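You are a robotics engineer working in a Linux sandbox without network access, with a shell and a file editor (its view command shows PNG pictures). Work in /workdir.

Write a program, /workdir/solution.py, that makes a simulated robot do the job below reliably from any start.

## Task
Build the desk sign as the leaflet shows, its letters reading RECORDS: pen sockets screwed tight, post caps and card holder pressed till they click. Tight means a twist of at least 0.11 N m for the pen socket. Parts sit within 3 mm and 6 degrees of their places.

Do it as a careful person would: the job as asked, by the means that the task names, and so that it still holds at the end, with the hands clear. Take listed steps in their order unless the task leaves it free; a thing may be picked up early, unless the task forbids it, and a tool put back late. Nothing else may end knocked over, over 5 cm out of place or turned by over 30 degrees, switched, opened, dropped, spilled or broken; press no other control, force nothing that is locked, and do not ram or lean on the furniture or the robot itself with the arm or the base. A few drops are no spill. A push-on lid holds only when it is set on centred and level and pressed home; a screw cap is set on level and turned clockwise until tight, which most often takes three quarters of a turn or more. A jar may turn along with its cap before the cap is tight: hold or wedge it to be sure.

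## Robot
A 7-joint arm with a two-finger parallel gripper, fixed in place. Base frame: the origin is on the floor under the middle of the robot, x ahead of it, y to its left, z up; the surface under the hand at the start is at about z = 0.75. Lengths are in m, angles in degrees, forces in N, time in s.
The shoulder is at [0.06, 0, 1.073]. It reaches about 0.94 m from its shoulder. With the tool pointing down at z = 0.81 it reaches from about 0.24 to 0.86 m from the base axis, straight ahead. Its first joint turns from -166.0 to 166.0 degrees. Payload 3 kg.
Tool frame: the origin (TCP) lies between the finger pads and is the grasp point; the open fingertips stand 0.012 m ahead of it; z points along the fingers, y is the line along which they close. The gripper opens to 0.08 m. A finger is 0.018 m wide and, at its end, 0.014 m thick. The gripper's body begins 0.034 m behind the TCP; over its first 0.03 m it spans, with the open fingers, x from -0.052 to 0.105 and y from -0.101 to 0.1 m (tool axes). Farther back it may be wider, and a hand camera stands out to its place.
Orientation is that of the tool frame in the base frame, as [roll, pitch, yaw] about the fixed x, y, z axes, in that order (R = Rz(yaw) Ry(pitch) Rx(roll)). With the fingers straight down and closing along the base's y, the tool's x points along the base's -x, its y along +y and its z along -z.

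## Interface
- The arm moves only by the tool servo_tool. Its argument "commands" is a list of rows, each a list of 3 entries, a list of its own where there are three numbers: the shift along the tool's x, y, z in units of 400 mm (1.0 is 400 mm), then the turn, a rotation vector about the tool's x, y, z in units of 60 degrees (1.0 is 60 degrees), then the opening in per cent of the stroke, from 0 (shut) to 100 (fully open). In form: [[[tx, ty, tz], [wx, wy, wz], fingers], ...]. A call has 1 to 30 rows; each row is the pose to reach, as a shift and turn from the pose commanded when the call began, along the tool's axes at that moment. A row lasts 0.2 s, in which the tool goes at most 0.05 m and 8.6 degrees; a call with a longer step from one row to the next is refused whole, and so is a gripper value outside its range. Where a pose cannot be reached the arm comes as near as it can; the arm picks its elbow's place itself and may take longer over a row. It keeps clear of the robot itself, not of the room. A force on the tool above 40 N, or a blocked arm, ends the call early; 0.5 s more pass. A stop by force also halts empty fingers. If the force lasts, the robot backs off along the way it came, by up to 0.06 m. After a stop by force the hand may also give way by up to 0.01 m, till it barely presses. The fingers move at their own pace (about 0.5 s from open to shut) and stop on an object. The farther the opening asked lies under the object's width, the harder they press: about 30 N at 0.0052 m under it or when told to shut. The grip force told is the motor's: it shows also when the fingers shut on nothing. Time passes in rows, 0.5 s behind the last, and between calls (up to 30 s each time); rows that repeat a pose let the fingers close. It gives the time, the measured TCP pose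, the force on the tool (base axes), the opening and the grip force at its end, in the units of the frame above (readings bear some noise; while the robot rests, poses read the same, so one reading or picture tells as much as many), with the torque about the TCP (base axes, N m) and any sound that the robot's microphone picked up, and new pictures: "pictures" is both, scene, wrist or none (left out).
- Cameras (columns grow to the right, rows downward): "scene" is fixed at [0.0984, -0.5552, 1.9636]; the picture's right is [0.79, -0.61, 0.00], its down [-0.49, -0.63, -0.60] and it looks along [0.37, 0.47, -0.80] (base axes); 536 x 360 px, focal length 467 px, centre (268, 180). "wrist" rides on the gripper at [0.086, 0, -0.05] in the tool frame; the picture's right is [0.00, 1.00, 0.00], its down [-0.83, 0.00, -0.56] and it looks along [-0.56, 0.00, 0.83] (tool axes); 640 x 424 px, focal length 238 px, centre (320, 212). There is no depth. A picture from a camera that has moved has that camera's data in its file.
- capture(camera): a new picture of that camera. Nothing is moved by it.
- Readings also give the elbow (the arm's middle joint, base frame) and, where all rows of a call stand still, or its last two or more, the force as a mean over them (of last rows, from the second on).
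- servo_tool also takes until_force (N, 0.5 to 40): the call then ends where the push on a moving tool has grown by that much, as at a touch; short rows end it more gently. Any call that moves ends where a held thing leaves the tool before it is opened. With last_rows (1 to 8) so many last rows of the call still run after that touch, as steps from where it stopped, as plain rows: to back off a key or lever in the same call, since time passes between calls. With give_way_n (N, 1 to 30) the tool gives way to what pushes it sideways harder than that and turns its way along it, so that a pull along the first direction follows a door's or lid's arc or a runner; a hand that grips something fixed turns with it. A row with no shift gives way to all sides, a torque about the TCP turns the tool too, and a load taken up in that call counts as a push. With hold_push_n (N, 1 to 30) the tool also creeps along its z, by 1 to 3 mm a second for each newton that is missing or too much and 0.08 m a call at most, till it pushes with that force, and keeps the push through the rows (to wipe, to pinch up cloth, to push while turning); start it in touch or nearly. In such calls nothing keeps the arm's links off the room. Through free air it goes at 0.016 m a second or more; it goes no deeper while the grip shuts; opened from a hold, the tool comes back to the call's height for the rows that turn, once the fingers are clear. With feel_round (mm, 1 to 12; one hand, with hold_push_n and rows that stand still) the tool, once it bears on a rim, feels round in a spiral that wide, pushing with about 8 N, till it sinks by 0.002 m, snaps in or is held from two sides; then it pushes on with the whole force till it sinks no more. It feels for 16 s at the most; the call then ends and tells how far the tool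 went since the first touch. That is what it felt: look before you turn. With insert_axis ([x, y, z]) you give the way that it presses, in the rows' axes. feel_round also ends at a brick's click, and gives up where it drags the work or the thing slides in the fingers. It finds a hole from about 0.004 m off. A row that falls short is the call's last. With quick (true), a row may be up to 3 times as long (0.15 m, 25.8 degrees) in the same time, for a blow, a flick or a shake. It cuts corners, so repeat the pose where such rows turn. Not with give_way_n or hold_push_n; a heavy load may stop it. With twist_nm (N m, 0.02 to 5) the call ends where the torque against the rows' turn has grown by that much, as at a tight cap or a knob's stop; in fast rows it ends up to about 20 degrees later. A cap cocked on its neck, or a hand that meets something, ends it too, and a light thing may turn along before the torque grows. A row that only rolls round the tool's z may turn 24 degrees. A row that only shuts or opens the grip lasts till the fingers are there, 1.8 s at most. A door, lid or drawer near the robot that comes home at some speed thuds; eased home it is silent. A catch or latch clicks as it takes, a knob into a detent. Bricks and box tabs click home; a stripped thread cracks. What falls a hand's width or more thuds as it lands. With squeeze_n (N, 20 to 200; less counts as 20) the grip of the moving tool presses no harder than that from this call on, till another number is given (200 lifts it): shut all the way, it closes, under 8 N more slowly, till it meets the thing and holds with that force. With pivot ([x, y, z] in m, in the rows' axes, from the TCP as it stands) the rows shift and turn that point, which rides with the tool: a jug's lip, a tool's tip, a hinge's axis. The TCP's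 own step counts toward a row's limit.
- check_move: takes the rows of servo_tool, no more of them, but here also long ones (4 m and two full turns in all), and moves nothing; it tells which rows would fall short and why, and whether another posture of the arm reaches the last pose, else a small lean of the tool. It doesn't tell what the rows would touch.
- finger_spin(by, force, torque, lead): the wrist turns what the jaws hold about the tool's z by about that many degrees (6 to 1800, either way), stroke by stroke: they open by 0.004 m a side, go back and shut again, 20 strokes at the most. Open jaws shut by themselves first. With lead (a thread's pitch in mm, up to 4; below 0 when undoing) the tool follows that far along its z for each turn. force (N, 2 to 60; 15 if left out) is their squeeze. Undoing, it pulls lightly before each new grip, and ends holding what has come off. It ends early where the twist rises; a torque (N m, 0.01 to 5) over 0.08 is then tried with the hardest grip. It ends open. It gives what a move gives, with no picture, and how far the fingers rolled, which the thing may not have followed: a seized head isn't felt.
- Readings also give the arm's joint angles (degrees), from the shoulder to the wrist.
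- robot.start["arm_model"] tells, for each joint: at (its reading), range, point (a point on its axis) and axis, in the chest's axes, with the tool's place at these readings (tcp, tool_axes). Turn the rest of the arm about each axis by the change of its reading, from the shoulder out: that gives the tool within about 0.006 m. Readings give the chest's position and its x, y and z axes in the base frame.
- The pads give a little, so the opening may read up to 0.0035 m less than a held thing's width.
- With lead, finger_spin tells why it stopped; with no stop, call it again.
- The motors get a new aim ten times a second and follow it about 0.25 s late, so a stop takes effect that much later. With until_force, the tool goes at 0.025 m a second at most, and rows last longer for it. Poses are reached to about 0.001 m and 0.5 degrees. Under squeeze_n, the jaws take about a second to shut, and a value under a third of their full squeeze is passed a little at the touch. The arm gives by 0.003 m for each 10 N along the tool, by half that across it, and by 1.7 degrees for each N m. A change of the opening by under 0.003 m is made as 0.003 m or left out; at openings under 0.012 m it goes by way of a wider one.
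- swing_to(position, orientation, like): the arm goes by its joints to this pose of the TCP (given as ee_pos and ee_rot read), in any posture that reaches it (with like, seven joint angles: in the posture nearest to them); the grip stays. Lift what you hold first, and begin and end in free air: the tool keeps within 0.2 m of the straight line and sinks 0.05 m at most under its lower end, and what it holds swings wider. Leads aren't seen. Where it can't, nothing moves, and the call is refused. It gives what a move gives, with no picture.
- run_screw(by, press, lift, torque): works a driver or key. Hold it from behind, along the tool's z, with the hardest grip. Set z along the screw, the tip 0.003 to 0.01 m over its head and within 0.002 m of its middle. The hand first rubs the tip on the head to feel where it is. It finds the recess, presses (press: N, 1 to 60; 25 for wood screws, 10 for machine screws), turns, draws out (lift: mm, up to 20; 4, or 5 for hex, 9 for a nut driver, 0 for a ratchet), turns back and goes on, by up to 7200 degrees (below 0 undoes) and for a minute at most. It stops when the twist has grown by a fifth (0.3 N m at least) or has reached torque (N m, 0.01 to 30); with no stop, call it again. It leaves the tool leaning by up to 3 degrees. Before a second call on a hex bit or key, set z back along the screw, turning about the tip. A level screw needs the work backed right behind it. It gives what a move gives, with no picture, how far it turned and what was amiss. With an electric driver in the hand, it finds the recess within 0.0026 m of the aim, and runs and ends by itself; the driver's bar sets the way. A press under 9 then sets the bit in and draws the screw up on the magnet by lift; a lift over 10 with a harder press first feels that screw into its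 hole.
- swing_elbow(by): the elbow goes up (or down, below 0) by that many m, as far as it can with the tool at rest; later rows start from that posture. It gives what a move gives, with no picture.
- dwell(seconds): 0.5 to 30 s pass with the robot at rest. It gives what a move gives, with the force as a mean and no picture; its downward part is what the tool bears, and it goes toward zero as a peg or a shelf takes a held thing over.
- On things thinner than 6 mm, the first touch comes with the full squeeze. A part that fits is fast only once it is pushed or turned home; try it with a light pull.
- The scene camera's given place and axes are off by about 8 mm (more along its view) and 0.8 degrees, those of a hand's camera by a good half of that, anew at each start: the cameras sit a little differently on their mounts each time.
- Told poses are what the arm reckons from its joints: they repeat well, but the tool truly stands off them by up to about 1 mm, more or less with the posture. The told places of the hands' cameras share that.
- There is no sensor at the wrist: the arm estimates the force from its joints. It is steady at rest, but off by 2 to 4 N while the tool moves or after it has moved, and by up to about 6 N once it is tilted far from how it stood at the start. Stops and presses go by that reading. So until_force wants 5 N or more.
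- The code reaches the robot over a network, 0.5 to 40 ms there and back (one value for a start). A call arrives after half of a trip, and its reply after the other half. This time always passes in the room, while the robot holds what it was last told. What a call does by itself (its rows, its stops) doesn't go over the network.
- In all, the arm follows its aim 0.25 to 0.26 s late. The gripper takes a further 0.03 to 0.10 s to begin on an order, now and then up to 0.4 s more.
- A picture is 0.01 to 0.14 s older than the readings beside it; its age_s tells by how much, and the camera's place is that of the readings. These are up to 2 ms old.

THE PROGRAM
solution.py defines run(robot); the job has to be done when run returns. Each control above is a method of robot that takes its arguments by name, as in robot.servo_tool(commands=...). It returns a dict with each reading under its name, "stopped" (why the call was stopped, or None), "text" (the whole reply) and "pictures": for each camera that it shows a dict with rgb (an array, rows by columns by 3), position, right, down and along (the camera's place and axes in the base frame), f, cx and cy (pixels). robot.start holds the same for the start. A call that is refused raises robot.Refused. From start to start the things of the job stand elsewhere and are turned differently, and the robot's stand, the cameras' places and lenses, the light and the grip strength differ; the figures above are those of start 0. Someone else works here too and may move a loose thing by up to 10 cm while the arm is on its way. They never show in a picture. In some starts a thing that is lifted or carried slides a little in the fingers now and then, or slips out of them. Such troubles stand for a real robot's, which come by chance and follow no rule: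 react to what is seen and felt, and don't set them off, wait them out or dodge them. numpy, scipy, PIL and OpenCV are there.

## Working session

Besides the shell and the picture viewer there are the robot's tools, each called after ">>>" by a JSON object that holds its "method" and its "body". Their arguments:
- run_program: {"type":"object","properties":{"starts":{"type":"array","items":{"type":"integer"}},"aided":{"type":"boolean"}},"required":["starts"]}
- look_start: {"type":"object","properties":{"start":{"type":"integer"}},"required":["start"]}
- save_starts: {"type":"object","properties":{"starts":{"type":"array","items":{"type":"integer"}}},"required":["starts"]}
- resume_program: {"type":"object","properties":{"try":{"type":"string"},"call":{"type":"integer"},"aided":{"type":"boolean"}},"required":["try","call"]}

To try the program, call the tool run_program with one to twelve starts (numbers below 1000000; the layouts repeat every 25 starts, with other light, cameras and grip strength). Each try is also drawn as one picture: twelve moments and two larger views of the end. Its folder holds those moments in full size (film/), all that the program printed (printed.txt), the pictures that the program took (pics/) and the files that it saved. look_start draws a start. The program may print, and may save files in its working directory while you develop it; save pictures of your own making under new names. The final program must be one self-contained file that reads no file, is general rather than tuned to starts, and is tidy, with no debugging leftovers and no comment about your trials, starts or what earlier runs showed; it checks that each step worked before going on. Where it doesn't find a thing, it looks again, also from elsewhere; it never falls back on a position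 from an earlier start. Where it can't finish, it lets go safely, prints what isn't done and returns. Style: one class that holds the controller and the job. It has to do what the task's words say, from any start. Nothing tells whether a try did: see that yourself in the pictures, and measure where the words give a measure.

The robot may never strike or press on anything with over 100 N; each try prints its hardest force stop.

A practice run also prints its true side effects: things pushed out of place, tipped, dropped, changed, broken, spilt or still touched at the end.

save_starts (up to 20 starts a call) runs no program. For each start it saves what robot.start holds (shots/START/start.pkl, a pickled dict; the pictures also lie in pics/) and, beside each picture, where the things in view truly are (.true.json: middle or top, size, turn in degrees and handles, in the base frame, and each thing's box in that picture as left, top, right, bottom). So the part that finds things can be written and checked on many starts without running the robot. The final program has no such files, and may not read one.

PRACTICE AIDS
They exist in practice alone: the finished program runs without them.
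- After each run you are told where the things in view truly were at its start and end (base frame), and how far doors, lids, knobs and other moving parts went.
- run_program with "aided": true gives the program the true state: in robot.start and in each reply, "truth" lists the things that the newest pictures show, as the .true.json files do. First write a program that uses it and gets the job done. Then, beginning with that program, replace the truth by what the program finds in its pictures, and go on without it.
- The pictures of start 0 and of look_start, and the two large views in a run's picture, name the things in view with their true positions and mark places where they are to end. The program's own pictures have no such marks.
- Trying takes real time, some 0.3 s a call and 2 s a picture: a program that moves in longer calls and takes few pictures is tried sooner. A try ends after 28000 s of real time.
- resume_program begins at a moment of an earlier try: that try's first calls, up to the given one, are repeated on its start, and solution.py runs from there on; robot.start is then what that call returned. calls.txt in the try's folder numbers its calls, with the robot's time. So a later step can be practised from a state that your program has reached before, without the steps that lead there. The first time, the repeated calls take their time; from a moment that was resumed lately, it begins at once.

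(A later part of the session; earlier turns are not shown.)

```bash
cd /workdir && cat src/j_job.py
```

```text
    # ------------------------------------------------------------ planning

    def cheapest(self, thing, tools, openings, costs, may_clear):
        """The best of some poses for taking a thing: its number, its cost and the things in its way."""
        near = [other for other in self.things if may_clear and other is not thing and other not in self.seated.values()
                and norm(middle(other) - middle(thing)) < 0.3]
        world, bother = self.world(thing, *near), np.array([np.inf] + [other.bother for other in near])[:, None]
        for T in self.failed:
            same_turn = np.einsum('nij,ij->n', tools[:, :3, :3], T[:3, :3]) > 2.9
            costs = costs + 2 * (same_turn & (norm((tools - T)[:, :3, 3]) < 15 * MM))
        best, order = Record(cost=np.inf, number=0), np.argsort(costs)
        for some in np.split(order, range(1000, len(order), 1000)):
            if costs[some[0]] >= best.cost:
                break
            strains = self.strains(tools[some], openings[some], world, [boxes_of(other) for other in near])
            total = costs[some] + np.minimum(strains, bother).sum(0)
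            k = total.argmin()
            if total[k] < best.cost:
                best = Record(cost=total[k], number=some[k], T=inverse(thing.T) @ tools[some[k]],
                              opening=openings[some[k]], rough=False,
                              in_the_way=list(itertools.compress(near, strains[1:, k] > bother[1:, 0])))
        return best

    def plan_pinch(self, plate, freely):
        """The grip to take the flat plate by its edges, such that it can be let go at the plinth's ledge."""
        tools, opening = plate.T @ EDGE_GRIPS, np.full(len(EDGE_GRIPS), PLATE.size[2] + PLAY)
        costs = np.abs(EDGE_GRIPS[:, 0, 3]) / 0.01 + 20 * slant_cost(tools, 45, 0.4)
        costs += self.strain(self.plinth.T @ LEDGE @ EDGE_GRIPS, opening, self.world(plate), 4 * MM, -1 * MM)
        best = self.cheapest(plate, tools, opening, costs, freely)
        best.least = costs.min()
        return best

    def plan(self, thing, seat, freely):
        """The grip to take a thing by, with its next rest unless it can go straight to the seat.

        Freely, the grip may also be askew, or need other parts to be cleared away first.
        """
        if lies_flat(thing.kind, thing.T):
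            return self.plan_pinch(thing, freely)
        kind, options = thing.kind, grips(thing.kind)
        seating = 6 * slant_cost(options.T, seat.most_tilt if seat else 95)
        if seat:
            some, openings = np.isfinite(seating), np.broadcast_to(options.width + PLAY, seating.shape)
            seating[some] += self.strain(self.plinth.T @ seat.T @ options.T[some], openings[some], self.world(thing))
        to_go, then, stops = ways_home(kind, seating.min(0), bool(seat))
        thing.T = squared_up(thing)
        tools = thing.T @ options.T
        stop = max(stops, key=lambda stop: stop.side.T[2, :3] @ thing.T[2, :3])
        same = [side for side in steady_sides(kind)
                if ((side.T @ kind.twins)[:, 2, :3] @ stop.side.T[2, :3]).max() > 0.9]
        again = REGRIP * thing.laid * bool(seat)       # what it costs more to lay it down as it lies now
        costs = slant_cost(tools, 65, 0.4) + to_go + [again * bool(rest and rest.side in same) for rest in then]
        openings = np.tile(options.width + PLAY, len(tools))
        best = self.cheapest(thing, tools.reshape(-1, 4, 4), openings, costs.ravel(), freely)
        best.then = then[best.number % len(then)]
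        if freely and best.cost > stop.cost + ASKEW + 1 and self.sunk(thing) < 5 * MM:
            tools, openings, askew = rough_grips(thing)
            rough = self.cheapest(thing, tools, openings, askew + stop.cost + ASKEW + again, True)
            if rough.cost < best.cost:
                best, rough.then, rough.rough = rough, stop, True
        best.least = costs.min()
        return best

    def slides(self, thing):
        """The ways to slide a part over what it rests on."""
        boxes, world, centre = boxes_of(thing), self.world(thing), middle(thing)
        if self.sunk(thing) > 3 * MM or np.ptp(corners(boxes)[:, 2]) > 60 * MM:
            return
        opening = max(np.sort(thing.kind.size)[1] - 26 * MM, 0) * (thing.kind is not PLATE)

        def room(by):
            return clearance(moved_boxes(pose(by + 3 * MM * UP)[None], boxes), world, 0)[0]

        def strain(tools, by):
            return self.strain(shifted(tools, by + 3 * MM * UP), opening, world, 7 * MM, 2 * MM)

        for poses, risk, ways, rakes in sliding_holds(thing):
            lever = (poses[:, :3, 3] + FINGERTIP * poses[:, :3, 2] - centre) @ (thing.T[:3, 2] * [1, 1, 0])
            first = risk + strain(poses, 0) + (tilt_of(poses) / 45) ** 2 + (lever / 0.015) ** 2
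            for way in ways:
                tools, costs = poses, first
                for by in np.arange(0.02, max(0.11, thing.kind.size[0]), 0.02)[:, None] * way:
                    tools, costs = tools[np.isfinite(costs)], costs[np.isfinite(costs)]
                    if (not len(tools) or room(by) < room(0) - 1.5 * MM
                            or np.ptp(self.level(centre + np.outer([0, 1], by + 0.015 * way))) > 2 * MM):
                        break
                    costs = costs + 0.4 + strain(tools, by) / 3
                    yield Record(cost=SLIDE + costs.min(), things=[thing], by=by, tool=tools[costs.argmin()],
                                 opening=opening, rakes=rakes, in_the_way=[])

    def tray_slide(self, tray, by):
        """The way to draw a tray with the open fingers on its bare top, or to push it back by its front."""
        things, pushed = [tray] + self.load(tray), by @ self.site[:3, 1] > 0
        tools = bearing_on(place(tray.T, grid(80, 20, [TRAY_TOP])), [0])
        if pushed:
            tools = np.array([tray.T @ hand((x, -0.138, FINGERTIP + 4 * MM), yaw, tilt)
                              for x in (0, -0.03, 0.03) for yaw in (90, -90) for tilt in (0, -15, 15)])
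        costs = SLIDE + norm(by) / 0.1 + norm((tools - tray.T)[:, :2, 3]) / 0.1
        for shift, world in ((0 * by, self.world()), (by, self.world(*things))):
            costs += self.strain(shifted(tools, shift + 8 * MM * UP), WIDE, world, 7 * MM, 4 * MM)
        swept = moved_boxes(np.array([pose(share * by) for share in (0.5, 1)]), boxes_of(tray)[:1])
        in_the_way = [other for other in self.things + [self.plinth]
                      if other not in things and clearance(swept, boxes_of(other), 5 * MM).min() < 5 * MM]
        return Record(cost=costs.min() + sum(other.bother for other in in_the_way), things=things,
                      by=by, tool=tools[costs.argmin()], opening=WIDE, rakes=pushed, in_the_way=in_the_way)

    def next_move(self, thing, seat, freely, trays=(), far_sighted=False):
        """The best way to get at a thing: a grip, or a slide of it or of one of the trays to make room.

        Far-sighted, a slide of the thing may also just make room for another.
        """
        best = self.plan(thing, seat, freely)
        least = best.least
        if best.cost < least + SLIDE + 0.5:
            return best
        moves = list(self.slides(thing))
        moves += [self.tray_slide(tray, -by * self.site[:3, 1]) for tray in trays for by in (0.12, 0.17)
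                  if tray not in self.drawn and norm(middle(tray) - middle(thing)) < 0.3]
        for move in sorted(moves, key=lambda move: move.cost):
            if move.cost + least < best.cost:
                poses = [other.T for other in move.things]
                shift_all(move.things, move.by)
                last = move.things[0] is thing and not far_sighted
                move.cost += (self.plan(thing, seat, False) if last else self.next_move(thing, seat, True)).cost
                for other, T in zip(move.things, poses):
                    other.T = T
                best = min(best, move, key=lambda move: move.cost)
        return best

    # ------------------------------------------------------------ taking and putting down

    def set_fingers(self, opening, **options):
        self.opening = min(opening, WIDE)
        self.send([self.tool] * 2, **options)

    def aim(self, thing, grip):
        """The hand's pose for a grip, its fingers level where they nearly are."""
        T = thing.T @ grip.T
        return spun(T, T[:3, 3], unit(np.cross(T[:3, 1], UP)), np.degrees(T[2, 1])) if abs(T[2, 1]) < 0.05 else T

    def take(self, thing, grip, label=None, squeeze=None):
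        kind, world = thing.kind, self.world(thing)
        tool = self.aim(thing, grip)
        spare = clearance(moved_boxes(tool[None], finger_boxes(grip.opening)), world[1:], 6 * MM)[0]
        self.opening = min(grip.opening + 2 * max(spare - 2 * MM, 0), WIDE)
        away = way_out(tool)
        above = corners(boxes_of(thing))[:, 2].max() - tool[2, 3] + 28 * MM
        self.travel(shifted(tool, above * away))
        self.make_sure_of(thing, self.snap())
        if label and turn_right_way(thing, label)[1]:
            raise Trouble(f'the {kind.name} is the other way round')
        tool = self.aim(thing, grip)
        if (np.isinf(tightness(tool[None], grip.opening, world, least=-1.5 * MM)[0])
                or postures(self.arm, [tool])[1] < 1):
            raise Trouble(f'the {kind.name} has moved')
        self.settle(shifted(tool, (above - 10 * MM) * away), 1 * MM, 1)
        if all(self.creep(tool, force, 4 * MM) and norm((tool - self.tool)[:3, 3]) > 3 * MM for force in (9, 6)):
            self.rise(above)
            self.forget(thing)
            raise Trouble(f'the fingers met something at the {kind.name}')
        self.refit(thing, self.snap(), 4)
        self.settle(self.aim(thing, grip), 1.2 * MM, 1)
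        self.set_fingers(0, squeeze_n=squeeze or kind.squeeze)
        thing.width = min(face.width for face in kind.faces) if grip.rough else grip.opening - PLAY
        if not thing.width - 4.5 * MM < self.gap < grip.opening - PLAY + 2 * MM:
            self.forget(thing)
            raise Trouble(f'the fingers did not close on the {kind.name}')
        thing.in_hand = thing.gripped = self.between_fingers(inverse(self.tool) @ thing.T, kind)
        self.held, thing.felt = thing, False
        self.lift()

    def lift(self):
        """Lifts the held thing out of what it stands in; a pen is righted first, or it would jam."""
        thing, low = self.held, self.tool
        if leans_in_hole(thing.kind, thing.T):
            self.settle(shifted(leaning(thing.kind, thing.T), 2 * MM * UP) @ inverse(thing.in_hand), 1 * MM, 1)
        self.rise(self.sunk(thing) + 12 * MM, 8 * MM)
        if self.reply['ft_force'][2] < -7:
            self.creep(shifted(self.tool, (low - self.tool)[2, 3] * UP), 15, 3 * MM)
            self.let_go()
            raise Trouble(f'the {thing.kind.name} is stuck')
        self.sidestep()

    def sidestep(self):
        """Takes the hand and what it holds out from under anything that overhangs them."""
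        steps = grid(9, 9)
        columns = np.array([shifted(self.tool, step + lift * UP) for step in steps for lift in np.arange(0, 0.1, 0.01)])
        gaps = clearance(moved_boxes(columns, self.movers()), self.world(), 6 * MM).reshape(len(steps), -1)
        here = gaps[len(steps) // 2]
        if here.min() < min(here[0] - 0.5 * MM, 4 * MM):
            self.settle(shifted(self.tool, steps[(gaps.min(1) - 0.01 * norm(steps)).argmax()]), 1 * MM, 1)

    def between_fingers(self, seen, kind):
        """A part's pose in the hand once the pads have squared and centred it."""
        faces = [face for face in kind.faces if abs(face.width - 1.5 * MM - self.gap) < 3.5 * MM]
        if not faces:
            return seen
        frames = seen @ np.vstack([kind.twins @ face.frame for face in faces])
        frame = frames[np.abs(frames[:, 1, 1]).argmax()]
        T = nudged(seen, np.r_[0, 0, 0, np.cross(frame[:3, 1], [0, np.sign(frame[1, 1]), 0])], place(seen, kind.centre))
        return shifted(T, [0, -place(T, kind.centre)[1], 0])

    def sunk(self, thing):
        """How far a thing has to rise to be out of what it stands in."""
        boxes, world = boxes_of(thing), self.world(thing, *[top for top in self.fixtures if top.kind is LEAFLET])
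        lifts = np.arange(0, 0.07, 0.002)
        gaps = clearance(moved_boxes(np.array([pose(lift * UP) for lift in lifts]), boxes), world, MM)
        return lifts[np.argmax(gaps > 0)]

    def check_hold(self, view):
        """Fits the held thing's pose in the hand to a picture; it may have turned or slid, but hardly upward."""
        thing, axes = self.held, self.tool[:3, :3]
        kind, blockers, gripped = thing.kind, self.blockers(thing), self.tool @ thing.gripped

        def risen(T):
            return max(((T - gripped) @ inverse(thing.gripped))[2, 3] - 2 * MM, 0) / 0.03
        doubt = (3, 0.3, 0.5) if thing.felt else (1, 0.3, 1.5)
        T, match = sighted(kind, thing.T, view, blockers, doubt, (0.5, 1.5, 0.5), axes)
        found = [(match - risen(T), match, T)]
        across = unit(np.cross(middle(thing) - view.T[:3, 3], axes[:, 1]))
        shifts = np.vstack([np.outer(np.arange(-8, 8.1, 0.6), way) for way in (across, UP)]) * MM
        starts = [(thing.T, 30), (gripped, 3)] + [(shifted(thing.T, -sag * MM * UP), 9) for sag in (12, 24, 36)]
        for start, swing in starts if found[0][0] < 0.8 else ():
            turns = [spun(start, self.tool[:3, 3], axes[:, 1], angle) for angle in range(-swing, swing + 1, 3)]
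            start = best_start(kind, turns, [view], blockers, shifts, 120, kind.wobble > 1)[0]
            other, match = sighted(kind, start, view, blockers, (3, 0.3, 4), (0.5, 10, 0.5), axes)
            moved = norm(turn_between(T, other)) / 200 + norm((other - T)[:3] @ [*kind.centre, 1]) / 0.2
            found.append((match - risen(other) - moved - 0.06 - 0.1 * thing.felt, match, other))
        _, thing.score, thing.T = max(found, key=lambda fitted: fitted[0])
        thing.in_hand, thing.felt = inverse(self.tool) @ thing.T, False
        read(thing, view, blockers)

    def square_up(self):
        """Stands the held plate on the free desk, which levels it, and grips it anew as high as at first."""
        thing, world = self.held, self.world()
        thing.in_hand = thing.gripped
        stands = np.array([pose(spot) @ turn('z', heading(thing.T[:3, 0])) for spot in self.free_spots()[:40]])
        tools = stands @ inverse(thing.in_hand)
        cost = self.strain(tools, WIDE / 2, world) + np.arange(len(tools)) / 10
        cost[clearance(moved_boxes(stands, thing.kind.boxes), world[1:], 20 * MM) < 20 * MM] = np.inf
        if np.isinf(cost.min()):
            raise Trouble(f'there is no room to stand the {thing.kind.name}')
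        tool = tools[cost.argmin()]
        self.rise(0.04)
        self.travel(shifted(tool, 0.09 * UP))
        self.creep(shifted(tool, 30 * MM * UP), 15, 4 * MM)
        self.creep(shifted(tool, -6 * MM * UP), 15, 1.5 * MM)
< truncated lines 249-418 >
...nverse(thing.in_hand)
        cost = self.strain(tools, self.gap + PLAY, self.world(), 4 * MM, -1 * MM)
        cost += np.array([norm(turn_between(self.tool, T)) for T in tools]) / 240
        cost += norm(((tools @ CAMERA) - self.plinth.T)[:, :2, 3]) / 0.1
        cost[1:] += 4 * (thing.kind in (PLATE, PACK))       # these keep their fronts to the front
        if not np.isfinite(cost.min()):
            raise Trouble(f'the {thing.kind.name} cannot be seated as it is held')
        twin = thing.kind.twins[cost.argmin()]
        goal = self.plinth.T @ seat.T @ twin
        over = (seat.depth + 14 * MM) * UP
        for _ in range(5):
            self.carry(shifted(goal, over), 14 * MM)
            view = self.snap()
            self.check_hold(view)
            in_doubt = thing.score < 0.5 or not same_pose(thing.in_hand, thing.gripped, 2, 1.3)
            if thing.kind is PLATE and in_doubt and not squared:
                self.square_up()
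                squared = True
                continue
            if self.follow_up(self.plinth, [view], False) < 0.3 and not checked:
                self.check_plinth()
                goal, checked = self.plinth.T @ seat.T @ twin, True
                continue
            goal = self.seat_seen(seat, view) @ twin
            if same_pose(shifted(goal, over), thing.T, 3, 3):
                return goal
        raise Trouble(f'the {thing.kind.name} does not come over its seat')

    def insert(self, seat, proud=0.0):
        """Sets the held thing into its seat, but for so many mm; gives the hand's pose when it is home."""
        thing, bottom = self.held, np.inf
        for feel in (2.5, 4, 5):
            goal = self.bring_over(seat)
            tool, sank = goal @ inverse(thing.in_hand), False
            self.settle(shifted(tool, (seat.depth + 4 * MM) * UP), 0.4 * MM, 2)
            self.creep(shifted(tool, -6 * MM * UP))
            if (self.tool - tool)[2, 3] > (proud + 1.5) * MM:
                sank = self.send([self.tool] * 3, hold_push_n=10, feel_round=feel,
                                 insert_axis=(-self.tool[2, :3]).tolist())
                self.creep(shifted(self.tool, ((tool - self.tool)[2, 3] - 2 * MM) * UP))
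            short = (self.tool - tool)[2, 3]
            if -4.5 * MM < short < (proud + 2) * MM:
                return tool
            if sank and abs(self.tool[2, 3] - bottom) < 1 * MM and seat.how == 'insert' and thing.kind is not PLATE:
                self.feel_slide(goal[2, 3])
                return self.tool
            bottom = self.tool[2, 3] if sank else np.inf
            if short > seat.depth + 1.5 * MM and thing.kind is not PLATE:
                self.feel_slide(goal[2, 3] + seat.depth)
            self.rise(max(goal[2, 3] + seat.depth - thing.T[2, 3], 0) + 14 * MM, 8 * MM)
            if thing.kind is PLATE:
                self.square_up()
        raise Trouble(f'the {thing.kind.name} does not go in')

    def press(self, seat):
        """Sets the held thing on its seat and presses it till it clicks."""
        thing, self.clicked = self.held, False
        self.insert(seat, 3)
        self.send([self.tool] * 12, hold_push_n=30)
        if not self.clicked:
            self.let_go()
            top, yaw = place(self.plinth.T @ seat.T, thing.kind.size * UP), yaw_and_lean(self.tool)[0]
            self.set_fingers(0)
            self.travel(hand(top + (FINGERTIP + 10 * MM) * UP, yaw), 1 * MM)
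            self.creep(shifted(self.tool, -14 * MM * UP))
            self.send([self.tool] * 12, hold_push_n=30)
            if not self.clicked:
                self.creep(shifted(self.tool, -4 * MM * UP), 12, 0.5 * MM)
            self.rise(0.04)
        if not self.clicked:
            raise Trouble(f'the {thing.kind.name} did not click')
        self.fastened.add(seat)

    def screw(self, seat):
        """Sets the held thing on its stud and turns it till it is tight."""
        thing, tool = self.held, self.insert(seat, 4.5)
        self.settle(shifted(tool, (self.tool - tool)[2, 3] * UP), 0.7 * MM, 1)
        self.send([self.tool] * 5, hold_push_n=3)
        self.held, thing.T, rolled = None, self.plinth.T @ seat.T, 0
        for _ in range(3):
            self.note(self.robot.finger_spin(by=1080, force=15, torque=0.16, lead=1.25))
            rolled += self.reply.get('fingers rolled', 0)
            if self.reply['stopped']:
                break
        self.opening = self.gap
        self.rise(0.05, 10 * MM)
        self.check_plinth()
        if rolled < 1000 or rolled > 3000:
            self.forget(thing)
            raise Trouble(f'the {thing.kind.name} did not take the thread')
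        self.fastened.add(seat)

    def misfit(self, thing, seat):
        """How far a part is from its seat, as a share of what the leaflet allows."""
        goal = self.plinth.T @ seat.T
        angle = min(norm(turn_between(thing.T, T)) for T in goal @ thing.kind.twins)
        if thing.kind.round:
            angle = np.degrees(np.arccos(min(thing.T[2, 2], 1)))
        return max(norm(middle(thing) - place(goal, thing.kind.centre)) / (3 * MM), angle / 6)

    def is_home(self, thing, seat):
        """Whether a part stands well enough in its seat; the more often a pen was set, the more it may lean."""
        allowed = 0.6 + 0.05 * self.tried[seat] if thing.kind.wobble > 1 else 0.7
        return seat.how == 'insert' and self.misfit(thing, seat) < allowed

    def see_lean(self, pen, seat):
        """Finds from two sides how a pen leans against the rim of its socket."""
        kind, goal, blockers = pen.kind, self.plinth.T @ seat.T, self.blockers(pen)
        views = [self.snap(), self.look_near(goal, (0, 0, 80), (0, -100, 190))]
        T = best_start(kind, leanings(kind, goal), views, blockers, grid(1.5, 1.5), 120)[0]
        T = fit(kind, T, views, blockers, (1, 1, 0.3, 3, 3, 1))[0]
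        pen.T = shifted(T, (goal - T)[:3] @ [*kind.pivot, 1] + 0.8 * MM * unit(T[:3, 2] * [1, 1, 0]))

    def sits(self, thing, seat, view):
        """Whether a picture shows the part in its seat."""
        self.follow_up(self.plinth, [view], False)
        thing.T = self.plinth.T @ seat.T
        seen = self.refit(thing, view, 6) and self.misfit(thing, seat) < 2
        if not (seen and thing.kind.wobble > 1):
            thing.T = self.plinth.T @ seat.T
        return seen

    def seat_held(self, seat):
        """Brings the held thing home, lets it go and sees that it sits."""
        thing = self.held
        self.tried[seat] += 1
        getattr(self, seat.how)(seat)
        self.seated[seat] = thing
        if self.held:
            self.let_go()
        if seat in self.fastened:
            thing.T = self.plinth.T @ seat.T
        elif not (self.sits(thing, seat, self.snap())
                  or any(self.sits(thing, seat, view) for view in self.look_round(middle(thing), 80, 240, 3))):
            self.forget(thing)
            raise Trouble(f'the {thing.kind.name} does not seem to sit')
        elif thing.kind.wobble > 1:
            self.see_lean(thing, seat)
            if not self.is_home(thing, seat):
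                del self.seated[seat]

    def handle(self, thing, seat, reach=0.4):
        """Brings a thing one step nearer to its seat or, with no seat, onto the free desk."""
        kind, move = thing.kind, self.next_move(thing, seat, bool(seat), self.trays * bool(seat))
        for slack in (0, 1.5 * MM, 3 * MM) if seat else ():
            if not np.isfinite(move.cost):
                self.slack = slack
                move = self.next_move(thing, seat, True, self.trays, True)
        if not np.isfinite(move.cost):
            thing.bother = np.inf
            if seat:
                self.forget(thing)
            raise Trouble(f'there is no room to take the {kind.name}')
        if move.in_the_way:
            self.handle(move.in_the_way[0], None, BETWEEN_TRAYS)
        elif hasattr(move, 'by'):
            self.slide(move)
        elif lies_flat(kind, thing.T):
            self.lean_in_gap(thing, move)
        else:
            self.failed.append(thing.T @ move.T)
            self.take(thing, move, seat.label if seat and len(kind.ways) > 1 and (kind.tells or kind.prints) else None)
            self.failed.pop()
            if move.then:
                self.put_aside(move.then, reach)
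            else:
                self.seat_held(seat)

    def work_on(self, seat):
        self.slack = 0.0
        if self.held and self.held.kind is seat.kind:
            self.seat_held(seat)
            return
        thing = self.choose(seat)
        if self.is_home(thing, seat):
            self.seated[seat] = thing
        elif lies_flat(thing.kind, thing.T):
            self.stand_up(thing, seat)
        else:
            self.handle(thing, seat)

    def loose(self, kind):
        return [thing for thing in self.things if thing.kind is kind and thing not in self.seated.values()]

    def choose(self, seat):
        """A loose part for the seat, known well enough to be taken."""
        kind = seat.kind
        if kind is LETTER or not self.loose(kind) or self.last in self.lost[-1:]:
            self.seek(kind)
        loose = self.loose(kind)
        if not loose:
            raise Trouble(f'no {kind.name} is to be seen')
        if kind is LETTER:
            self.last = self.choose_letter(loose, seat)
            return self.last
        if self.last not in loose:
            self.last = min(loose, key=lambda thing: self.plan(thing, seat, False).cost if len(loose) > 1 else 0)
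            if kind.hides_itself:
                self.look_again(self.last)
        thing = self.last
        if len(kind.ways) > 1 and (kind.tells or kind.prints):
            self.inspect(thing, lambda: turn_right_way(thing)[0] > 0.3)
            turn_right_way(thing)
        return thing

    def choose_letter(self, loose, seat):
        """The block that reads as the seat's letter, with all the open seats in mind."""
        seats = [seat] + [other for other in SEATS if other.kind is LETTER and other not in (seat, *self.seated)]
        for _ in range(len(loose)):
            worth = np.array([[thing.evidence[:, LETTER.labels.index(other.label)].max() for other in seats]
                              for thing in loose])
            worth[:, 0] = np.where(worth[:, 0] > 1, 1.05, 1) * worth[:, 0]
            rows, columns = linear_sum_assignment(-worth)
            thing = loose[rows[columns.argmin()]]
            if self.last in loose and LETTER.labels[self.last.evidence.max(0).argmax()] == seat.label:
                thing = self.last

            def sure():
                best = thing.evidence.max(0)
                return (turn_right_way(thing, seat.label)[0] > 0.6
                        and best[LETTER.labels.index(seat.label)] > max(np.sort(best)[-2] + 0.6, 1.0))
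            self.inspect(thing, sure)
            if sure():
                return thing
            if thing.evidence.max() < 1:
                if any(alike(thing, other) for other in self.lost):
                    self.handle(thing, None)
                else:
                    self.forget(thing)
                break
        raise Trouble(f'no letter reads {seat.label}')

    def recover(self):
        """Gets the hand clear after some trouble, and empty if what it holds can be put down."""
        thing = self.held
        if not thing:
            self.set_fingers(self.gap + 6 * MM)
            self.rise(np.clip(DESK + 0.13 - self.tool[2, 3], 0, 0.04))
            return
        self.rise(self.sunk(thing) + 10 * MM, 8 * MM)
        if thing.kind is PLATE:     # it is hard to take up again once it lies flat
            return
        stops = ways_home(thing.kind, np.zeros(len(grips(thing.kind).cost)), False)[2]
        self.put_aside(min(stops, key=lambda rest: lay_down(thing, rest.side)[0]))

    def attempt(self, step, *details):
        """Does a step, and recovers if it goes wrong."""
        for action in (lambda: step(*details), self.recover):
            try:
                return action()
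            except (Trouble, self.robot.Refused) as trouble:
                print(trouble)

    def look_over(self):
        """Looks the sign over from the front; what isn't seen to be right in its seat is no longer taken for home."""
        views = self.tour([((0.6 * x, 0), (x, -130)) for x in (120, 0, -120)], 250)
        self.follow_up(self.plinth, views)
        self.review(views)
        views += self.tour([((x, -68), (x, -190)) for x in (-80, 0, 80)], 160)
        for seat, thing in self.seated.items():
            if seat.kind is LETTER and not reads_as(seat.label, thing.T, views, self.blockers(thing)):
                print(f'the letter {seat.label} does not read right')
                self.forget(thing)

    def open_seats(self, seats):
        return [seat for seat in seats if seat not in self.seated]

    def build(self, seats):
        """Works through these seats till each part is seen to be home; tells False if a seat has had its tries."""
        tries = dict.fromkeys(seats, 15)
        for _ in range(3):
            while self.open_seats(seats):
                seat = self.open_seats(seats)[0]
                if tries[seat] <= 0:
                    return False
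                self.attempt(self.work_on, seat)
                tries[seat] -= 1 if self.loose(seat.kind) else 3
            self.attempt(self.look_over)
            if not self.open_seats(seats):
                break
        return True

    def push_back(self, tray):
        """Slides a tray back to where it stood."""
        by = self.drawn[tray] - middle(tray)
        if norm(by) > 15 * MM:
            move = self.tray_slide(tray, by * min(0.175 / norm(by), 1))
            if not np.isfinite(move.cost) or move.in_the_way:
                raise Trouble('a tray cannot be pushed back')
            self.slide(move)

    def leave(self):
        """Sets down what the hand still holds, and takes the hand clear of the desk."""
        if self.held:
            self.travel(shifted(self.tool, self.free_spots()[0] + 0.15 * UP - self.tool[:3, 3]))
            self.creep(shifted(self.tool, -0.16 * UP), stride=4 * MM)
            self.let_go()
        self.travel(self.site @ hand((0, -0.2, 0.25), 90))

    def run(self):
        try:
            self.find_plinth()
            self.survey()
        except (Trouble, self.robot.Refused) as trouble:
            print(trouble)
        else:
            if self.build(SEATS[:-2]):      # once the pens stand, the hand no longer gets at all the letters
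                self.build(SEATS)
            for tray in 2 * list(self.drawn) * (not self.held):
                self.attempt(self.push_back, tray)
            self.attempt(self.leave)
        undone = [f'{seat.kind.name} {seat.label}'.strip() for seat in self.open_seats(SEATS)]
        print('not done: ' + ', '.join(undone) if undone else 'the sign is built')


def run(robot):
    SignBuilder(robot).run()
```

```bash
cd /workdir && sed -n 245,425p src/j_job.py
```

```text
        self.rise(0.04)
        self.travel(shifted(tool, 0.09 * UP))
        self.creep(shifted(tool, 30 * MM * UP), 15, 4 * MM)
        self.creep(shifted(tool, -6 * MM * UP), 15, 1.5 * MM)
        self.ease_off()
        self.set_fingers(self.gap + 8 * MM)
        self.creep(tool, 9, 3 * MM)
        self.set_fingers(0)
        self.feel_slide(self.site[2, 3])
        self.rise(0.02)
        self.check_hold(self.snap())
        thing.gripped = thing.in_hand

    def lean_in_gap(self, plate, grip):
        """Takes the flat plate by its edges, and leaves it leaning against the plinth."""
        if turn_right_way(plate)[0] < 0.3:
            self.forget(plate)
            raise Trouble(f'the {PLATE.name} cannot be read')
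        self.take(plate, grip, squeeze=20)
        self.carry(shifted(self.plinth.T @ LEDGE, 14 * MM * UP), 14 * MM)
        self.creep(shifted(self.tool, -17 * MM * UP), 6, 1 * MM)
        self.let_go()
        view, along = self.snap(), np.outer(np.arange(-6, 7) * MM, self.plinth.T[:3, 1])
        plate.T = best_start(PLATE, self.plinth.T @ IN_GAP, [view], self.blockers(plate), along, 200)[0]
        self.make_sure_of(plate, view)

    def tip_up(self, plate, path):
        """Tips the leaning plate up with one finger, and takes it by its faces."""
        beside, self.opening = shifted(path[0], 4 * MM * unit(plate.T[:3, 2] * [1, 1, 0])), TIP_OPENING
        self.travel(shifted(beside, 25 * MM * UP), 1 * MM)
        self.creep(beside, 7, 3 * MM)
        if not self.send(path, until_force=15):
            self.set_fingers(0, squeeze_n=PLATE.squeeze)
        if not 1.5 * MM < self.gap < 7 * MM:
            self.forget(plate)
            raise Trouble(f'the {PLATE.name} did not tip up')
        plate.width, plate.in_hand, plate.gripped = 5 * MM, inverse(plate_grip(56.5)), inverse(plate_grip(34))
        self.held = plate
        self.square_up()

    def stand_up(self, plate, seat):
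        """Brings a plate that has fallen over one step nearer to being upright in the hand."""
        is_read = turn_right_way(plate)[0] > 0.3
        plate.T = max(plate.T @ PLATE.twins, key=lambda T: T[2, 1])
        path = tipping(plate.T, self.level(place(plate.T, PLATE.size * UP)) + 1.5 * MM)
        if is_read and plate.T[2, 2] > 0.42 and np.isfinite(self.strain(path, TIP_OPENING, self.world(plate))).all():
            self.tip_up(plate, path)
            return
        if plate.T[2, 1] > 0.9:
            flat = turn('z', heading(plate.T[:3, 0])) @ tipped(90)
            plate.T = set_down(PLATE, flat, np.r_[middle(plate)[:2], self.level(middle(plate))])
        room = moved_boxes(self.plinth.T[None], GAP_ROOM)
        in_the_way = [other for other in self.things if other not in (plate, *self.seated.values())
                      and clearance(room, boxes_of(other), MM)[0] < 0]
        self.handle(*((in_the_way[0], None, BETWEEN_TRAYS) if in_the_way else (plate, seat)))

    def feel_slide(self, height):
        """Takes it that the held thing has slid in the fingers, as it bears with its pose at this height."""
        thing = self.held
        thing.T = self.tool @ thing.in_hand
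        thing.T = shifted(thing.T, (height - thing.T[2, 3]) * UP)
        thing.in_hand, thing.felt = inverse(self.tool) @ thing.T, True

    def carry(self, goal, room):
        """Takes the held thing to a pose with some room under it, the last of the way down by feel."""
        tool = goal @ inverse(self.held.in_hand)
        if not same_pose(tool, self.tool, 10, 8):
            self.travel(shifted(tool, SAG * UP), 6 * MM)
        if self.creep(tool, 9, 4 * MM):
            self.feel_slide(goal[2, 3] - room)
            self.rise(room, 8 * MM)
        else:
            self.settle(tool, 1 * MM)

    def let_go(self):
        self.ease_off()
        thing, self.held = self.held, None
        thing.T = self.tool @ thing.in_hand
        self.set_fingers(self.gap + PLAY + 1.5 * MM)
        self.rise(max(corners(boxes_of(thing))[:, 2].max() - self.tool[2, 3], 0) + 30 * MM, 10 * MM)

    def slide(self, move):
        """Draws a part or a tray along with the fingertips."""
        thing, tool, self.opening = move.things[0], move.tool, move.opening
        is_tray, before = thing in self.trays, middle(thing)
        self.travel(shifted(tool, 25 * MM * UP), 1 * MM)
        if not is_tray:
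            self.make_sure_of(thing, self.snap())
            tool = shifted(tool, middle(thing) - before)
        self.settle(shifted(tool, 15 * MM * UP), 1 * MM, 1)
        if move.rakes:
            self.creep(tool, 9, 3 * MM)
            end = shifted(self.tool, move.by + 4 * MM * unit(move.by))
            for _ in range(12 if is_tray else 1):       # a tray may catch on the desk, and come free again
                left = norm((end - self.tool)[:3, 3])
                caught = self.creep(end, 12, (1.5 if is_tray else 3) * MM)
                if not caught or norm((end - self.tool)[:3, 3]) > left - 1 * MM:
                    break
            shift_all(move.things, move.by)
        elif self.creep(shifted(tool, -6 * MM * UP), 5, 1 * MM):
            push = dict(hold_push_n=22 if is_tray else 7, insert_axis=(-self.tool[2, :3]).tolist())
            self.send([self.tool] * 6, **push)
            self.send(waypoints(self.tool, shifted(self.tool, move.by), stride=6 * MM), **push)
            shift_all(move.things, move.by)
        self.rise(0.05)
        if is_tray:
            self.drawn.setdefault(thing, before)
            self.follow_up(thing, [self.look_near(thing.T, (0, 0, 0), (0, -40, 260))])
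        else:
            self.make_sure_of(thing, self.snap(), 20)

    def free_spots(self, reach=0.4):
        """Points of the desk: first those with room that are well in front, handy and no more than reach aside."""
        x, y = np.mgrid[-400:401:40, -260:141:40].reshape(2, -1) * MM
        spots = place(self.site, np.c_[x, y, 0 * x])
        room = np.minimum(point_gaps(spots, self.world()[1:]).min(1), 0.09)
        cramped = np.maximum(0.56 - norm(spots[:, :2]), 0) + 0.15 * (y > -0.16) + 0.25 * (np.abs(x) > reach)
        return spots[np.argsort(cramped - room + 0.02 * norm(spots - self.tool[:3, 3]) + (room < 0.05))]

    def resting_place(self, rest, reach):
        """Where on the free desk to let the held thing go, turned for the next grip, and how it then rests."""
        thing, world, opening = self.held, self.world(), self.gap + PLAY
        _, side, flat = lay_down(thing, rest.side)
        best = (np.inf, None)
        for rank, spot in enumerate(self.free_spots(reach)[:120:2]):
            stands = pose(spot) @ spins(15)
            tools = stands @ side @ inverse(thing.in_hand)
            cost = self.strain(tools, opening, world, 4 * MM, -2 * MM) / 2 + rank / 4
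            cost += np.array([norm(turn_between(self.tool, T)) for T in tools]) / 180
            cost += np.minimum(self.strain(stands @ rest.side.T @ rest.grip, opening, world), 20)
            cost[clearance(moved_boxes(stands @ flat, thing.kind.boxes), world[1:], 15 * MM) < 15 * MM] = np.inf
            best = min(best, (cost.min(), stands[cost.argmin()]), key=lambda pair: pair[0])
            if best[0] < rank / 4 + 1:
                break
        if best[1] is None:
            raise Trouble(f'the {thing.kind.name} cannot be put down so')
        return best[1] @ side, best[1] @ flat

    def put_aside(self, rest, reach=0.4):
        """Puts the held thing down on the free desk."""
        thing = self.held
        for _ in range(3):
            goal, flat = self.resting_place(rest, reach)
            self.carry(shifted(goal, 14 * MM * UP), 14 * MM)
            self.check_hold(self.snap())
            if norm(turn_between(thing.T, goal)) < 6:
                break
        self.creep(shifted(goal, 6 * MM * UP) @ inverse(thing.in_hand), 9, 4 * MM)
        self.creep(shifted(goal, -12 * MM * UP) @ inverse(thing.in_hand), 6, 0.7 * MM)
        flat = shifted(flat, (middle(thing) - place(flat, thing.kind.centre)) * [1, 1, 0])
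        self.let_go()
        thing.T, thing.laid = flat, thing.laid + 1
        self.make_sure_of(thing, self.snap())

    # ------------------------------------------------------------ seating

    def seat_seen(self, seat, view):
        """The seat's pose as a picture from close by shows it."""
        T, hosts = self.plinth.T @ seat.T, [self.seated[host] for host in seat.hosts]
        if hosts:
            for host in hosts:
                self.refit(host, view, 4)
            off = [(host.T - self.plinth.T @ place_of.T)[:3, 3] for host, place_of in zip(hosts, seat.hosts)]
            return shifted(T, np.clip(np.mean(off, 0), -MM, MM) * [1, 1, 0])
        near = norm(PLINTH.edges[:, :3] - seat.T[:3, 3]) < 0.06
        rims = make_shape([PLINTH.edges[near]], [PLINTH.boxes])
        blockers = boxes_of(*self.things)
        blockers[:, 3, :3] += 1.5 * MM
        return fit(rims, self.plinth.T, [view], blockers, (1, 1, 0.01, 0.01, 0.01, 0.01), (3, 2, 2))[0] @ seat.T

    def bring_over(self, seat):
        """Holds the thing just over its seat; gives the thing's pose when it is in."""
        thing, checked, squared = self.held, False, False
        tools = self.plinth.T @ seat.T @ thing.kind.twins @ inverse(thing.in_hand)
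        cost = self.strain(tools, self.gap + PLAY, self.world(), 4 * MM, -1 * MM)
        cost += np.array([norm(turn_between(self.tool, T)) for T in tools]) / 240
        cost += norm(((tools @ CAMERA) - self.plinth.T)[:, :2, 3]) / 0.1
        cost[1:] += 4 * (thing.kind in (PLATE, PACK))       # these keep their fronts to the front
        if not np.isfinite(cost.min()):
            raise Trouble(f'the {thing.kind.name} cannot be seated as it is held')
        twin = thing.kind.twins[cost.argmin()]
```

```bash
cd /workdir && cat src/i_look.py; cat /tmp/q1.py
```

```text
    def find_plinth(self):
        """Finds the plinth, and with it the camera's true place on the hand."""
        picture = self.robot.start['pictures']['scene']
        for eye in ((0, -100, 270), (0, -160, 330), (0, -60, 240)):
            self.site = site = plinth_site(picture)
            self.fixtures = [make_thing(LEAFLET, site @ at(-10, 120))]
            front = heading(site[:3, 1])
            views = [self.look_near(site, (0, 0, 20), eye, yaw=front, tilt=0)]
            turns = [site @ turn('z', angle) for angle in range(-10, 11)]
            T = best_start(PLINTH, turns, views, NO_BOXES, grid(70, 2), 200)[0]
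            T, match = fit(PLINTH, T, views, NO_BOXES, FREE[:3] + FLAT[3:])
            self.site = shifted(T, (DESK - T[2, 3]) * UP)
            if match > 0.5:
                break
            picture = self.robot.capture(camera='scene')['pictures']['scene']
        else:
            raise Trouble('the plinth is not to be seen')
        self.fixtures = [make_thing(LEAFLET, self.site @ at(-10, 140))]
        for eye, yaw, tilt in (((0, -150, 170), 0, 15), ((-90, -50, 200), -70, 0), ((0, -30, 230), 0, -30),
                               ((90, -50, 200), 70, 0), ((20, 20, 220), 150, -15)):
            views.append(self.look_near(self.site, (0, -25, 20), eye, yaw=front + yaw, tilt=tilt))
        self.site, self.mount = fit_mount(PLINTH, self.site, views)
        self.plinth = make_thing(PLINTH, self.site)
        self.fixtures.append(self.plinth)

    def tour(self, stops, height):
        """Pictures of the desk from the stops that the hand can get to."""
        views = []
        for point, eye in stops:
            try:
                views.append(self.look_near(self.site, (*point, 0), (*eye, height)))
            except Trouble:
                continue
        return views

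    def survey(self):
        """Finds the trays, the leaflet and the parts."""
        views, found = self.tour(TOUR, 270), []
        for kind, T in ((LETTER_TRAY, at(-325, 15)), (FITTINGS_TRAY, at(325, 15)), (LEAFLET, at(-10, 152))):
            turns = [self.site @ T @ turn('z', angle) for angle in np.arange(-15, 15.1, 1.5)]
            T = best_start(kind, turns, views, NO_BOXES, grid(36, 3), 60)[0]
            found.append(make_thing(kind, *fit(kind, T, views, NO_BOXES, FLAT, (5, 4, 3, 2, 2))))
        self.trays, self.fixtures = found[:2], found + [self.plinth]
        self.balance(views)
        self.search(views, PARTS)

    def balance(self, views):
        """Takes the camera's colour cast and brightness from the trays and the desk."""
        def colour(points):
            seen = [sample(view.rgb, project(view, points)[None])[0][in_sight(view, points, NO_BOXES)]
                    for view in views]
            return np.median(np.vstack(seen), 0)
        self.gains[:] = WOOD / colour(np.vstack([place(tray.T, grid(100, 20, (TRAY_TOP,))) for tray in self.trays]))
        desk = place(self.site @ at(0, -210), grid(80, 10) * [5, 1, 1])
        self.gains *= min(DESK_SHADE / (self.gains * colour(desk)).mean(), 1)

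    def missing(self, kind):
        return kind.count - sum(thing.kind is kind for thing in self.things)

    def adopt(self, guesses, least, views):
        """Takes the best guesses for true, as far as such parts are missing; what was wrong before counts less."""
        guesses = list(guesses)
        for thing in guesses:
            thing.worth = thing.score - 0.1 * sum(alike(thing, other) for other in self.lost)
        for thing in sorted(guesses, key=lambda guess: -guess.worth):
            hosts = [self.seated.get(host) for seat in self.tried if seat.kind is thing.kind for host in seat.hosts]
            if (min(thing.score, thing.worth + 0.1) > least and self.missing(thing.kind)
                    and not any(overlap(thing, other) for other in self.things if other not in hosts)):
                blockers = self.blockers()
                self.things.append(thing)
                for view in views:
                    read(thing, view, blockers)

    def level(self, points, grow=0.0):
        """The height of the desk, tray or plinth at the points."""
        z = np.full(points.shape[:-1], self.site[2, 3])
        for top in self.fixtures:
            if top.kind is not LEAFLET:
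                half = top.kind.boxes[0, 3, :3]
                over = (np.abs(place(inverse(top.T), points)[..., :2]) < half[:2] + grow).all(-1)
                z = np.where(over, np.maximum(z, top.T[2, 3] + 2 * half[2]), z)
        return z

    def levels(self, point):
        """The heights on which a part near the point may rest."""
        return sorted({float(self.level(point, grow)) for grow in (-0.015, 0, 0.015)})

    def at_rest(self, thing):
        """Whether a thing could lie so: not sunk into what bears it, and not in the air."""
        boxes = boxes_of(thing)[None]
        solid = [moved_boxes(top.T, LEAFLET.core) for top in self.fixtures if top.kind is LEAFLET]
        return (middle(thing)[2] > self.level(middle(thing)) + 1 * MM
                and clearance(boxes, self.world(), 5 * MM)[0] < 5 * MM
                and clearance(boxes, np.vstack([moved_boxes(self.site, SURROUNDINGS[1:]), *solid]), 0)[0] > -8 * MM)

    def search(self, views, kinds):
        """Finds the parts of these kinds that are missing and that the views show."""
        blockers = self.blockers()
        berths = [(kind, self.trays[tray].T @ T) for tray, kind, T in BERTHS]
        berths += [(seat.kind, self.plinth.T @ seat.T) for seat in self.tried if seat not in self.seated]
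        self.adopt([refined(kind, T, best_views(views, kind, T, blockers, 5), blockers)
                    for kind, T in berths if kind in kinds and self.missing(kind)], 0.3, views)
        x, y = np.meshgrid(np.arange(-600, 560, 4), np.arange(-400, 360, 4))
        points = place(self.site, np.dstack([x, y, 0 * x]) * MM)
        points[..., 2] = self.level(points)
        blockers, guesses = self.blockers(), []
        for kind in filter(self.missing, kinds):
            by_height = [colour_spots(kind, points, height * MM, views, blockers) for height in kind.probes]
            spots = itertools.chain(*zip(*by_height))
            for count, spot in enumerate(itertools.islice(spots, 20), 1):
                guesses += filter(self.at_rest, guess_at(kind, spot, self.levels(spot), views, blockers))
                good = {tuple(np.round(middle(g) / 0.02)) for g in guesses if g.kind is kind and g.score > 0.55}
                if count >= self.missing(kind) + 3 and len(good) >= self.missing(kind):
                    break
        self.adopt(guesses, 0.45, views)
        for kind in filter(self.missing, kinds):
            free = [g for g in guesses if g.kind is kind and not any(overlap(g, o) for o in self.things)]
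            for guess in sorted(free, key=lambda g: -g.score)[:2]:
                leaners = guess_leaning(kind, middle(guess), views, self.blockers())
                self.adopt(filter(self.at_rest, leaners), 0.45, views)

    def look_round(self, point, radius, height, count):
        """Pictures of a point from several sides."""
        x, y, _ = place(inverse(self.site), point) / MM
        turns = np.radians(-90 + 360 * np.arange(count) / count)
        return self.tour([((x, y), (x + radius * np.cos(a), y + radius * np.sin(a))) for a in turns], height)

    def seek(self, kind):
        """Looks for missing parts: where one was last, then all over the desk, each time from other places."""
        places = [middle(thing) for thing in self.lost if thing.kind is kind]
        for wide in (False, True) if places else (True,):
            if self.missing(kind):
                stops = TOUR[::-1] + self.chance.uniform(-50, 50, (len(TOUR), 1, 2))
                views = self.tour(stops, 230) if wide else self.look_round(places[-1], 80, 220, 3)
                for top in (self.plinth, *self.trays):
                    self.follow_up(top, views)
                self.review(views)
                self.search(views, PARTS)

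    def forget(self, thing):
        self.things.remove(thing)
        self.lost.append(thing)
        self.seated = {seat: other for seat, other in self.seated.items() if other is not thing}

    def review(self, views):
        """Forgets the things that the views should show well and don't."""
        fast = [self.seated.get(seat) for seat in self.fastened]
        for thing in [thing for thing in self.things if thing is not self.held and thing not in fast]:
            kind, blockers = thing.kind, self.blockers(thing)
            some = [view for view in best_views(views, kind, thing.T, blockers, 3)
                    if norm(view.T[:3, 3] - middle(thing)) < 0.35
                    and edges_in_view(kind, thing.T, view, blockers).share > 0.6]
            if len(some) > 1 and fit(kind, thing.T, some, blockers, (1, 1, 1, 2, 2, 2), (3, 2, 2))[1] < 0.25:
                self.forget(thing)

    def load(self, top):
        """The parts that stand on the plinth or on a tray."""
        return [thing for thing in self.things if thing is not self.held
                and (np.abs(place(inverse(top.T), middle(thing))[:2]) < top.kind.boxes[0, 3, :2]).all()]

    def follow_up(self, top, views, far=True):
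        """Fits the plinth or a tray to new pictures, and moves all that stands on it along."""
        load = self.load(top)
        fixed = {thing: seat.T for seat, thing in self.seated.items()} if top is self.plinth else {
            thing: inverse(top.T) @ thing.T for thing in load}
        edges = np.vstack([top.kind.edges[:0]] + [moved_edges(T, thing.kind.edges) for thing, T in fixed.items()])
        boxes = [moved_boxes(T, thing.kind.boxes) for thing, T in fixed.items()]
        shape = make_shape([top.kind.edges, edges[edges[:, 2] > 2 * top.kind.boxes[0, 3, 2]]],
                           [block(1, 1, 0, 1), top.kind.boxes[1:], *boxes], True)
        blockers = self.blockers(top, *fixed)
        shown = sorted(((edges_in_view(shape, top.T, view, blockers).X, view) for view in views),
                       key=lambda pair: -len(pair[0]))
        views = [view for points, view in shown[:6] if len(points) > (150 if far else 40)]
        if not views:
            return 0.0
        T, match = fit(shape, top.T, views, blockers, FLAT, (5, 4, 3, 2, 2))
        for enough, shifts, angles in ((0.8, grid(9, 1), np.arange(-3, 4)),
                                       (0.4 * far, grid(105, 3), np.arange(-15, 16, 1.5))):
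            if match < enough:
                turns = [spun(top.T, shown[0][0].mean(0), UP, angle) for angle in angles]
                start = best_start(shape, turns, views[:2], blockers, shifts, 150)[0]
                other, better = fit(shape, start, views, blockers, FLAT, (5, 4, 3, 2, 2))
                if better > 1.1 * match:
                    T, match = other, better
        if match > 0.3:
            for thing in load:
                thing.T = T @ inverse(top.T) @ thing.T
            top.T = T
        return match

    def check_plinth(self):
        """Looks at the whole plinth, which may have moved."""
        front = heading(self.plinth.T[:3, 1])
        views = [self.look_near(self.plinth.T, (0, -20, 20), (0, -110, 250), yaw=front, tilt=0)]
        if self.follow_up(self.plinth, views) < 0.35:
            raise Trouble('the plinth is not where it was')

    def refit(self, thing, view, reach=12):
        """Fits a thing that is at rest to one more picture; tells whether it may be there."""
        kind, blockers = thing.kind, self.blockers(thing)
        turning = (kind.wobble, kind.wobble, 5) if leans_in_hole(kind, thing.T) else (0.01, 0.01, 5)
        if edges_in_view(kind, thing.T, view, blockers).share < 0.25:
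            return True
        T, thing.score = sighted(kind, thing.T, view, blockers, (1.5, 1.5, 0.6), turning)
        if thing.score < 0.8:
            shows_turn = abs(thing.T[2, 2]) < 0.97 or not kind.round
            angles = np.linspace(-reach, reach, 7) * 0.04 / norm(kind.size) if shows_turn else [0]
            turns, shifts = [spun(thing.T, middle(thing), UP, angle) for angle in angles], grid(reach, 0.75)
            if leans_in_hole(kind, thing.T):
                turns, shifts = leanings(kind, thing.T, 1.3 * reach), grid(1.5, 1.5)
            start = best_start(kind, turns, [view], blockers, shifts, 120)[0]
            other, match = sighted(kind, start, view, blockers, (3, 3, 0.6), turning)
            if match > 1.2 * thing.score + 0.05:
                T, thing.score = other, match
        if thing.score > 0.33:
            thing.T = shifted(T, (thing.T[2, 3] - T[2, 3]) * UP)
            read(thing, view, blockers)
        return thing.score > 0.33

    def make_sure_of(self, thing, view, reach=12):
        if not self.refit(thing, view, reach):
            self.forget(thing)
            raise Trouble(f'the {thing.kind.name} is not where it was')

    def look_again(self, thing):
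        """Finds out from close by which way up a part lies."""
        kind, views, blockers = thing.kind, self.look_round(middle(thing), 70, 160, 3), self.blockers(thing)
        guesses = [refined(kind, thing.T, views, blockers)]
        guesses += filter(self.at_rest, guess_at(kind, middle(thing), self.levels(middle(thing)), views, blockers))
        thing.T = max(guesses, key=lambda guess: guess.score).T

    def inspect(self, thing, sure):
        """Looks at a thing's telling faces, one after the other, till sure() holds."""
        normals = [thing.T[:3, 2], -thing.T[:3, 2]] + [thing.T[:3, 1], -thing.T[:3, 1]] * bool(thing.kind.prints)
        sights = [unit(normal + 0.9 * UP) for normal in normals if normal[2] > -0.5]
        for sight in sorted(sights, key=lambda sight: norm(middle(thing) + 0.15 * sight - self.tool[:3, 3])):
            if sure():
                break
            try:
                view = self.look_at(middle(thing), middle(thing) + 0.15 * sight)
            except Trouble:
                continue
            self.make_sure_of(thing, view)
exec(open('dev/off.py').read())
old=POST.tells
def line(a,b,n):
    n=np.array(n,float); return edge_rows(a,b,n,n,HOLLOW)
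def mk(marks): return [make_shape([r],[POST.boxes]) for r in marks]
cross=[moved_edges(T,line([9,-9,16],[9,9,16],[1,0,0])) for T in spins(90)]
groove=[line([9,y,16],[9,y,88],[1,0,0]) for y in (-3,3)]
seam=[line([3,9*s,16],[3,9*s,88],[0,s,0]) for s in (-1,1)]
top=[line([3,-9,88],[3,9,88],UP),np.vstack([line([3,y,88],[9,y,88],UP) for y in (-3,3)])]
top2=[line([3,-9,88],[3,9,88],UP),*[line([3,y,88],[9,y,88],UP) for y in (-3,3)]]
variants={'old':old,'new':mk(cross+groove+seam+top),'new2':mk(cross+groove+seam+[mouth(rectangle(6,6,6),88),top[0]])}
if __name__=='__main__':
  import collections
  res=collections.defaultdict(list)
  for run in sorted(os.listdir('runs')):
    if not run.startswith('041'): continue
    start,calls,X=load_run(run)
    for n,name,T in X['trace']:
        if name!='post' or calls[n-1][0]!='capture': continue
        v=view_of(calls,n,X['mount'])
        seated=abs(T[2,3]-.758)<.001 and abs(place(inverse(X['plinth']),T[:3,3])[0])<.12
        for k,t in variants.items():
            POST.tells=t; th=make_thing(POST,T); read(th,v,NO_BOXES); e=th.evidence[:,0]
            res[k,seated].append(e[0]-e[1:].max())
  for k,v in res.items(): print(k,len(v),np.percentile(v,[0,5,25,50,75,100]).round(2))
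  for run,ns in (('043_start156',[224,234,237,243,248,252,260,265,268,271,278,284]),('043_start159',[415,419,422,428,433,437,440,447,452,455,458,468,475])):
    start,calls,X=load_run(run); print(run)
    for n in ns:
        T=next(t[2] for t in X['trace'] if t[0]==n and t[1]=='post'); v=view_of(calls,n,X['mount']); out=[]
        for k,t in variants.items():
            POST.tells=t; th=make_thing(POST,T); read(th,v,NO_BOXES); out.append(' '.join('%4.1f'%x for x in th.evidence[:,0]))
        print(n,' | '.join(out))
```

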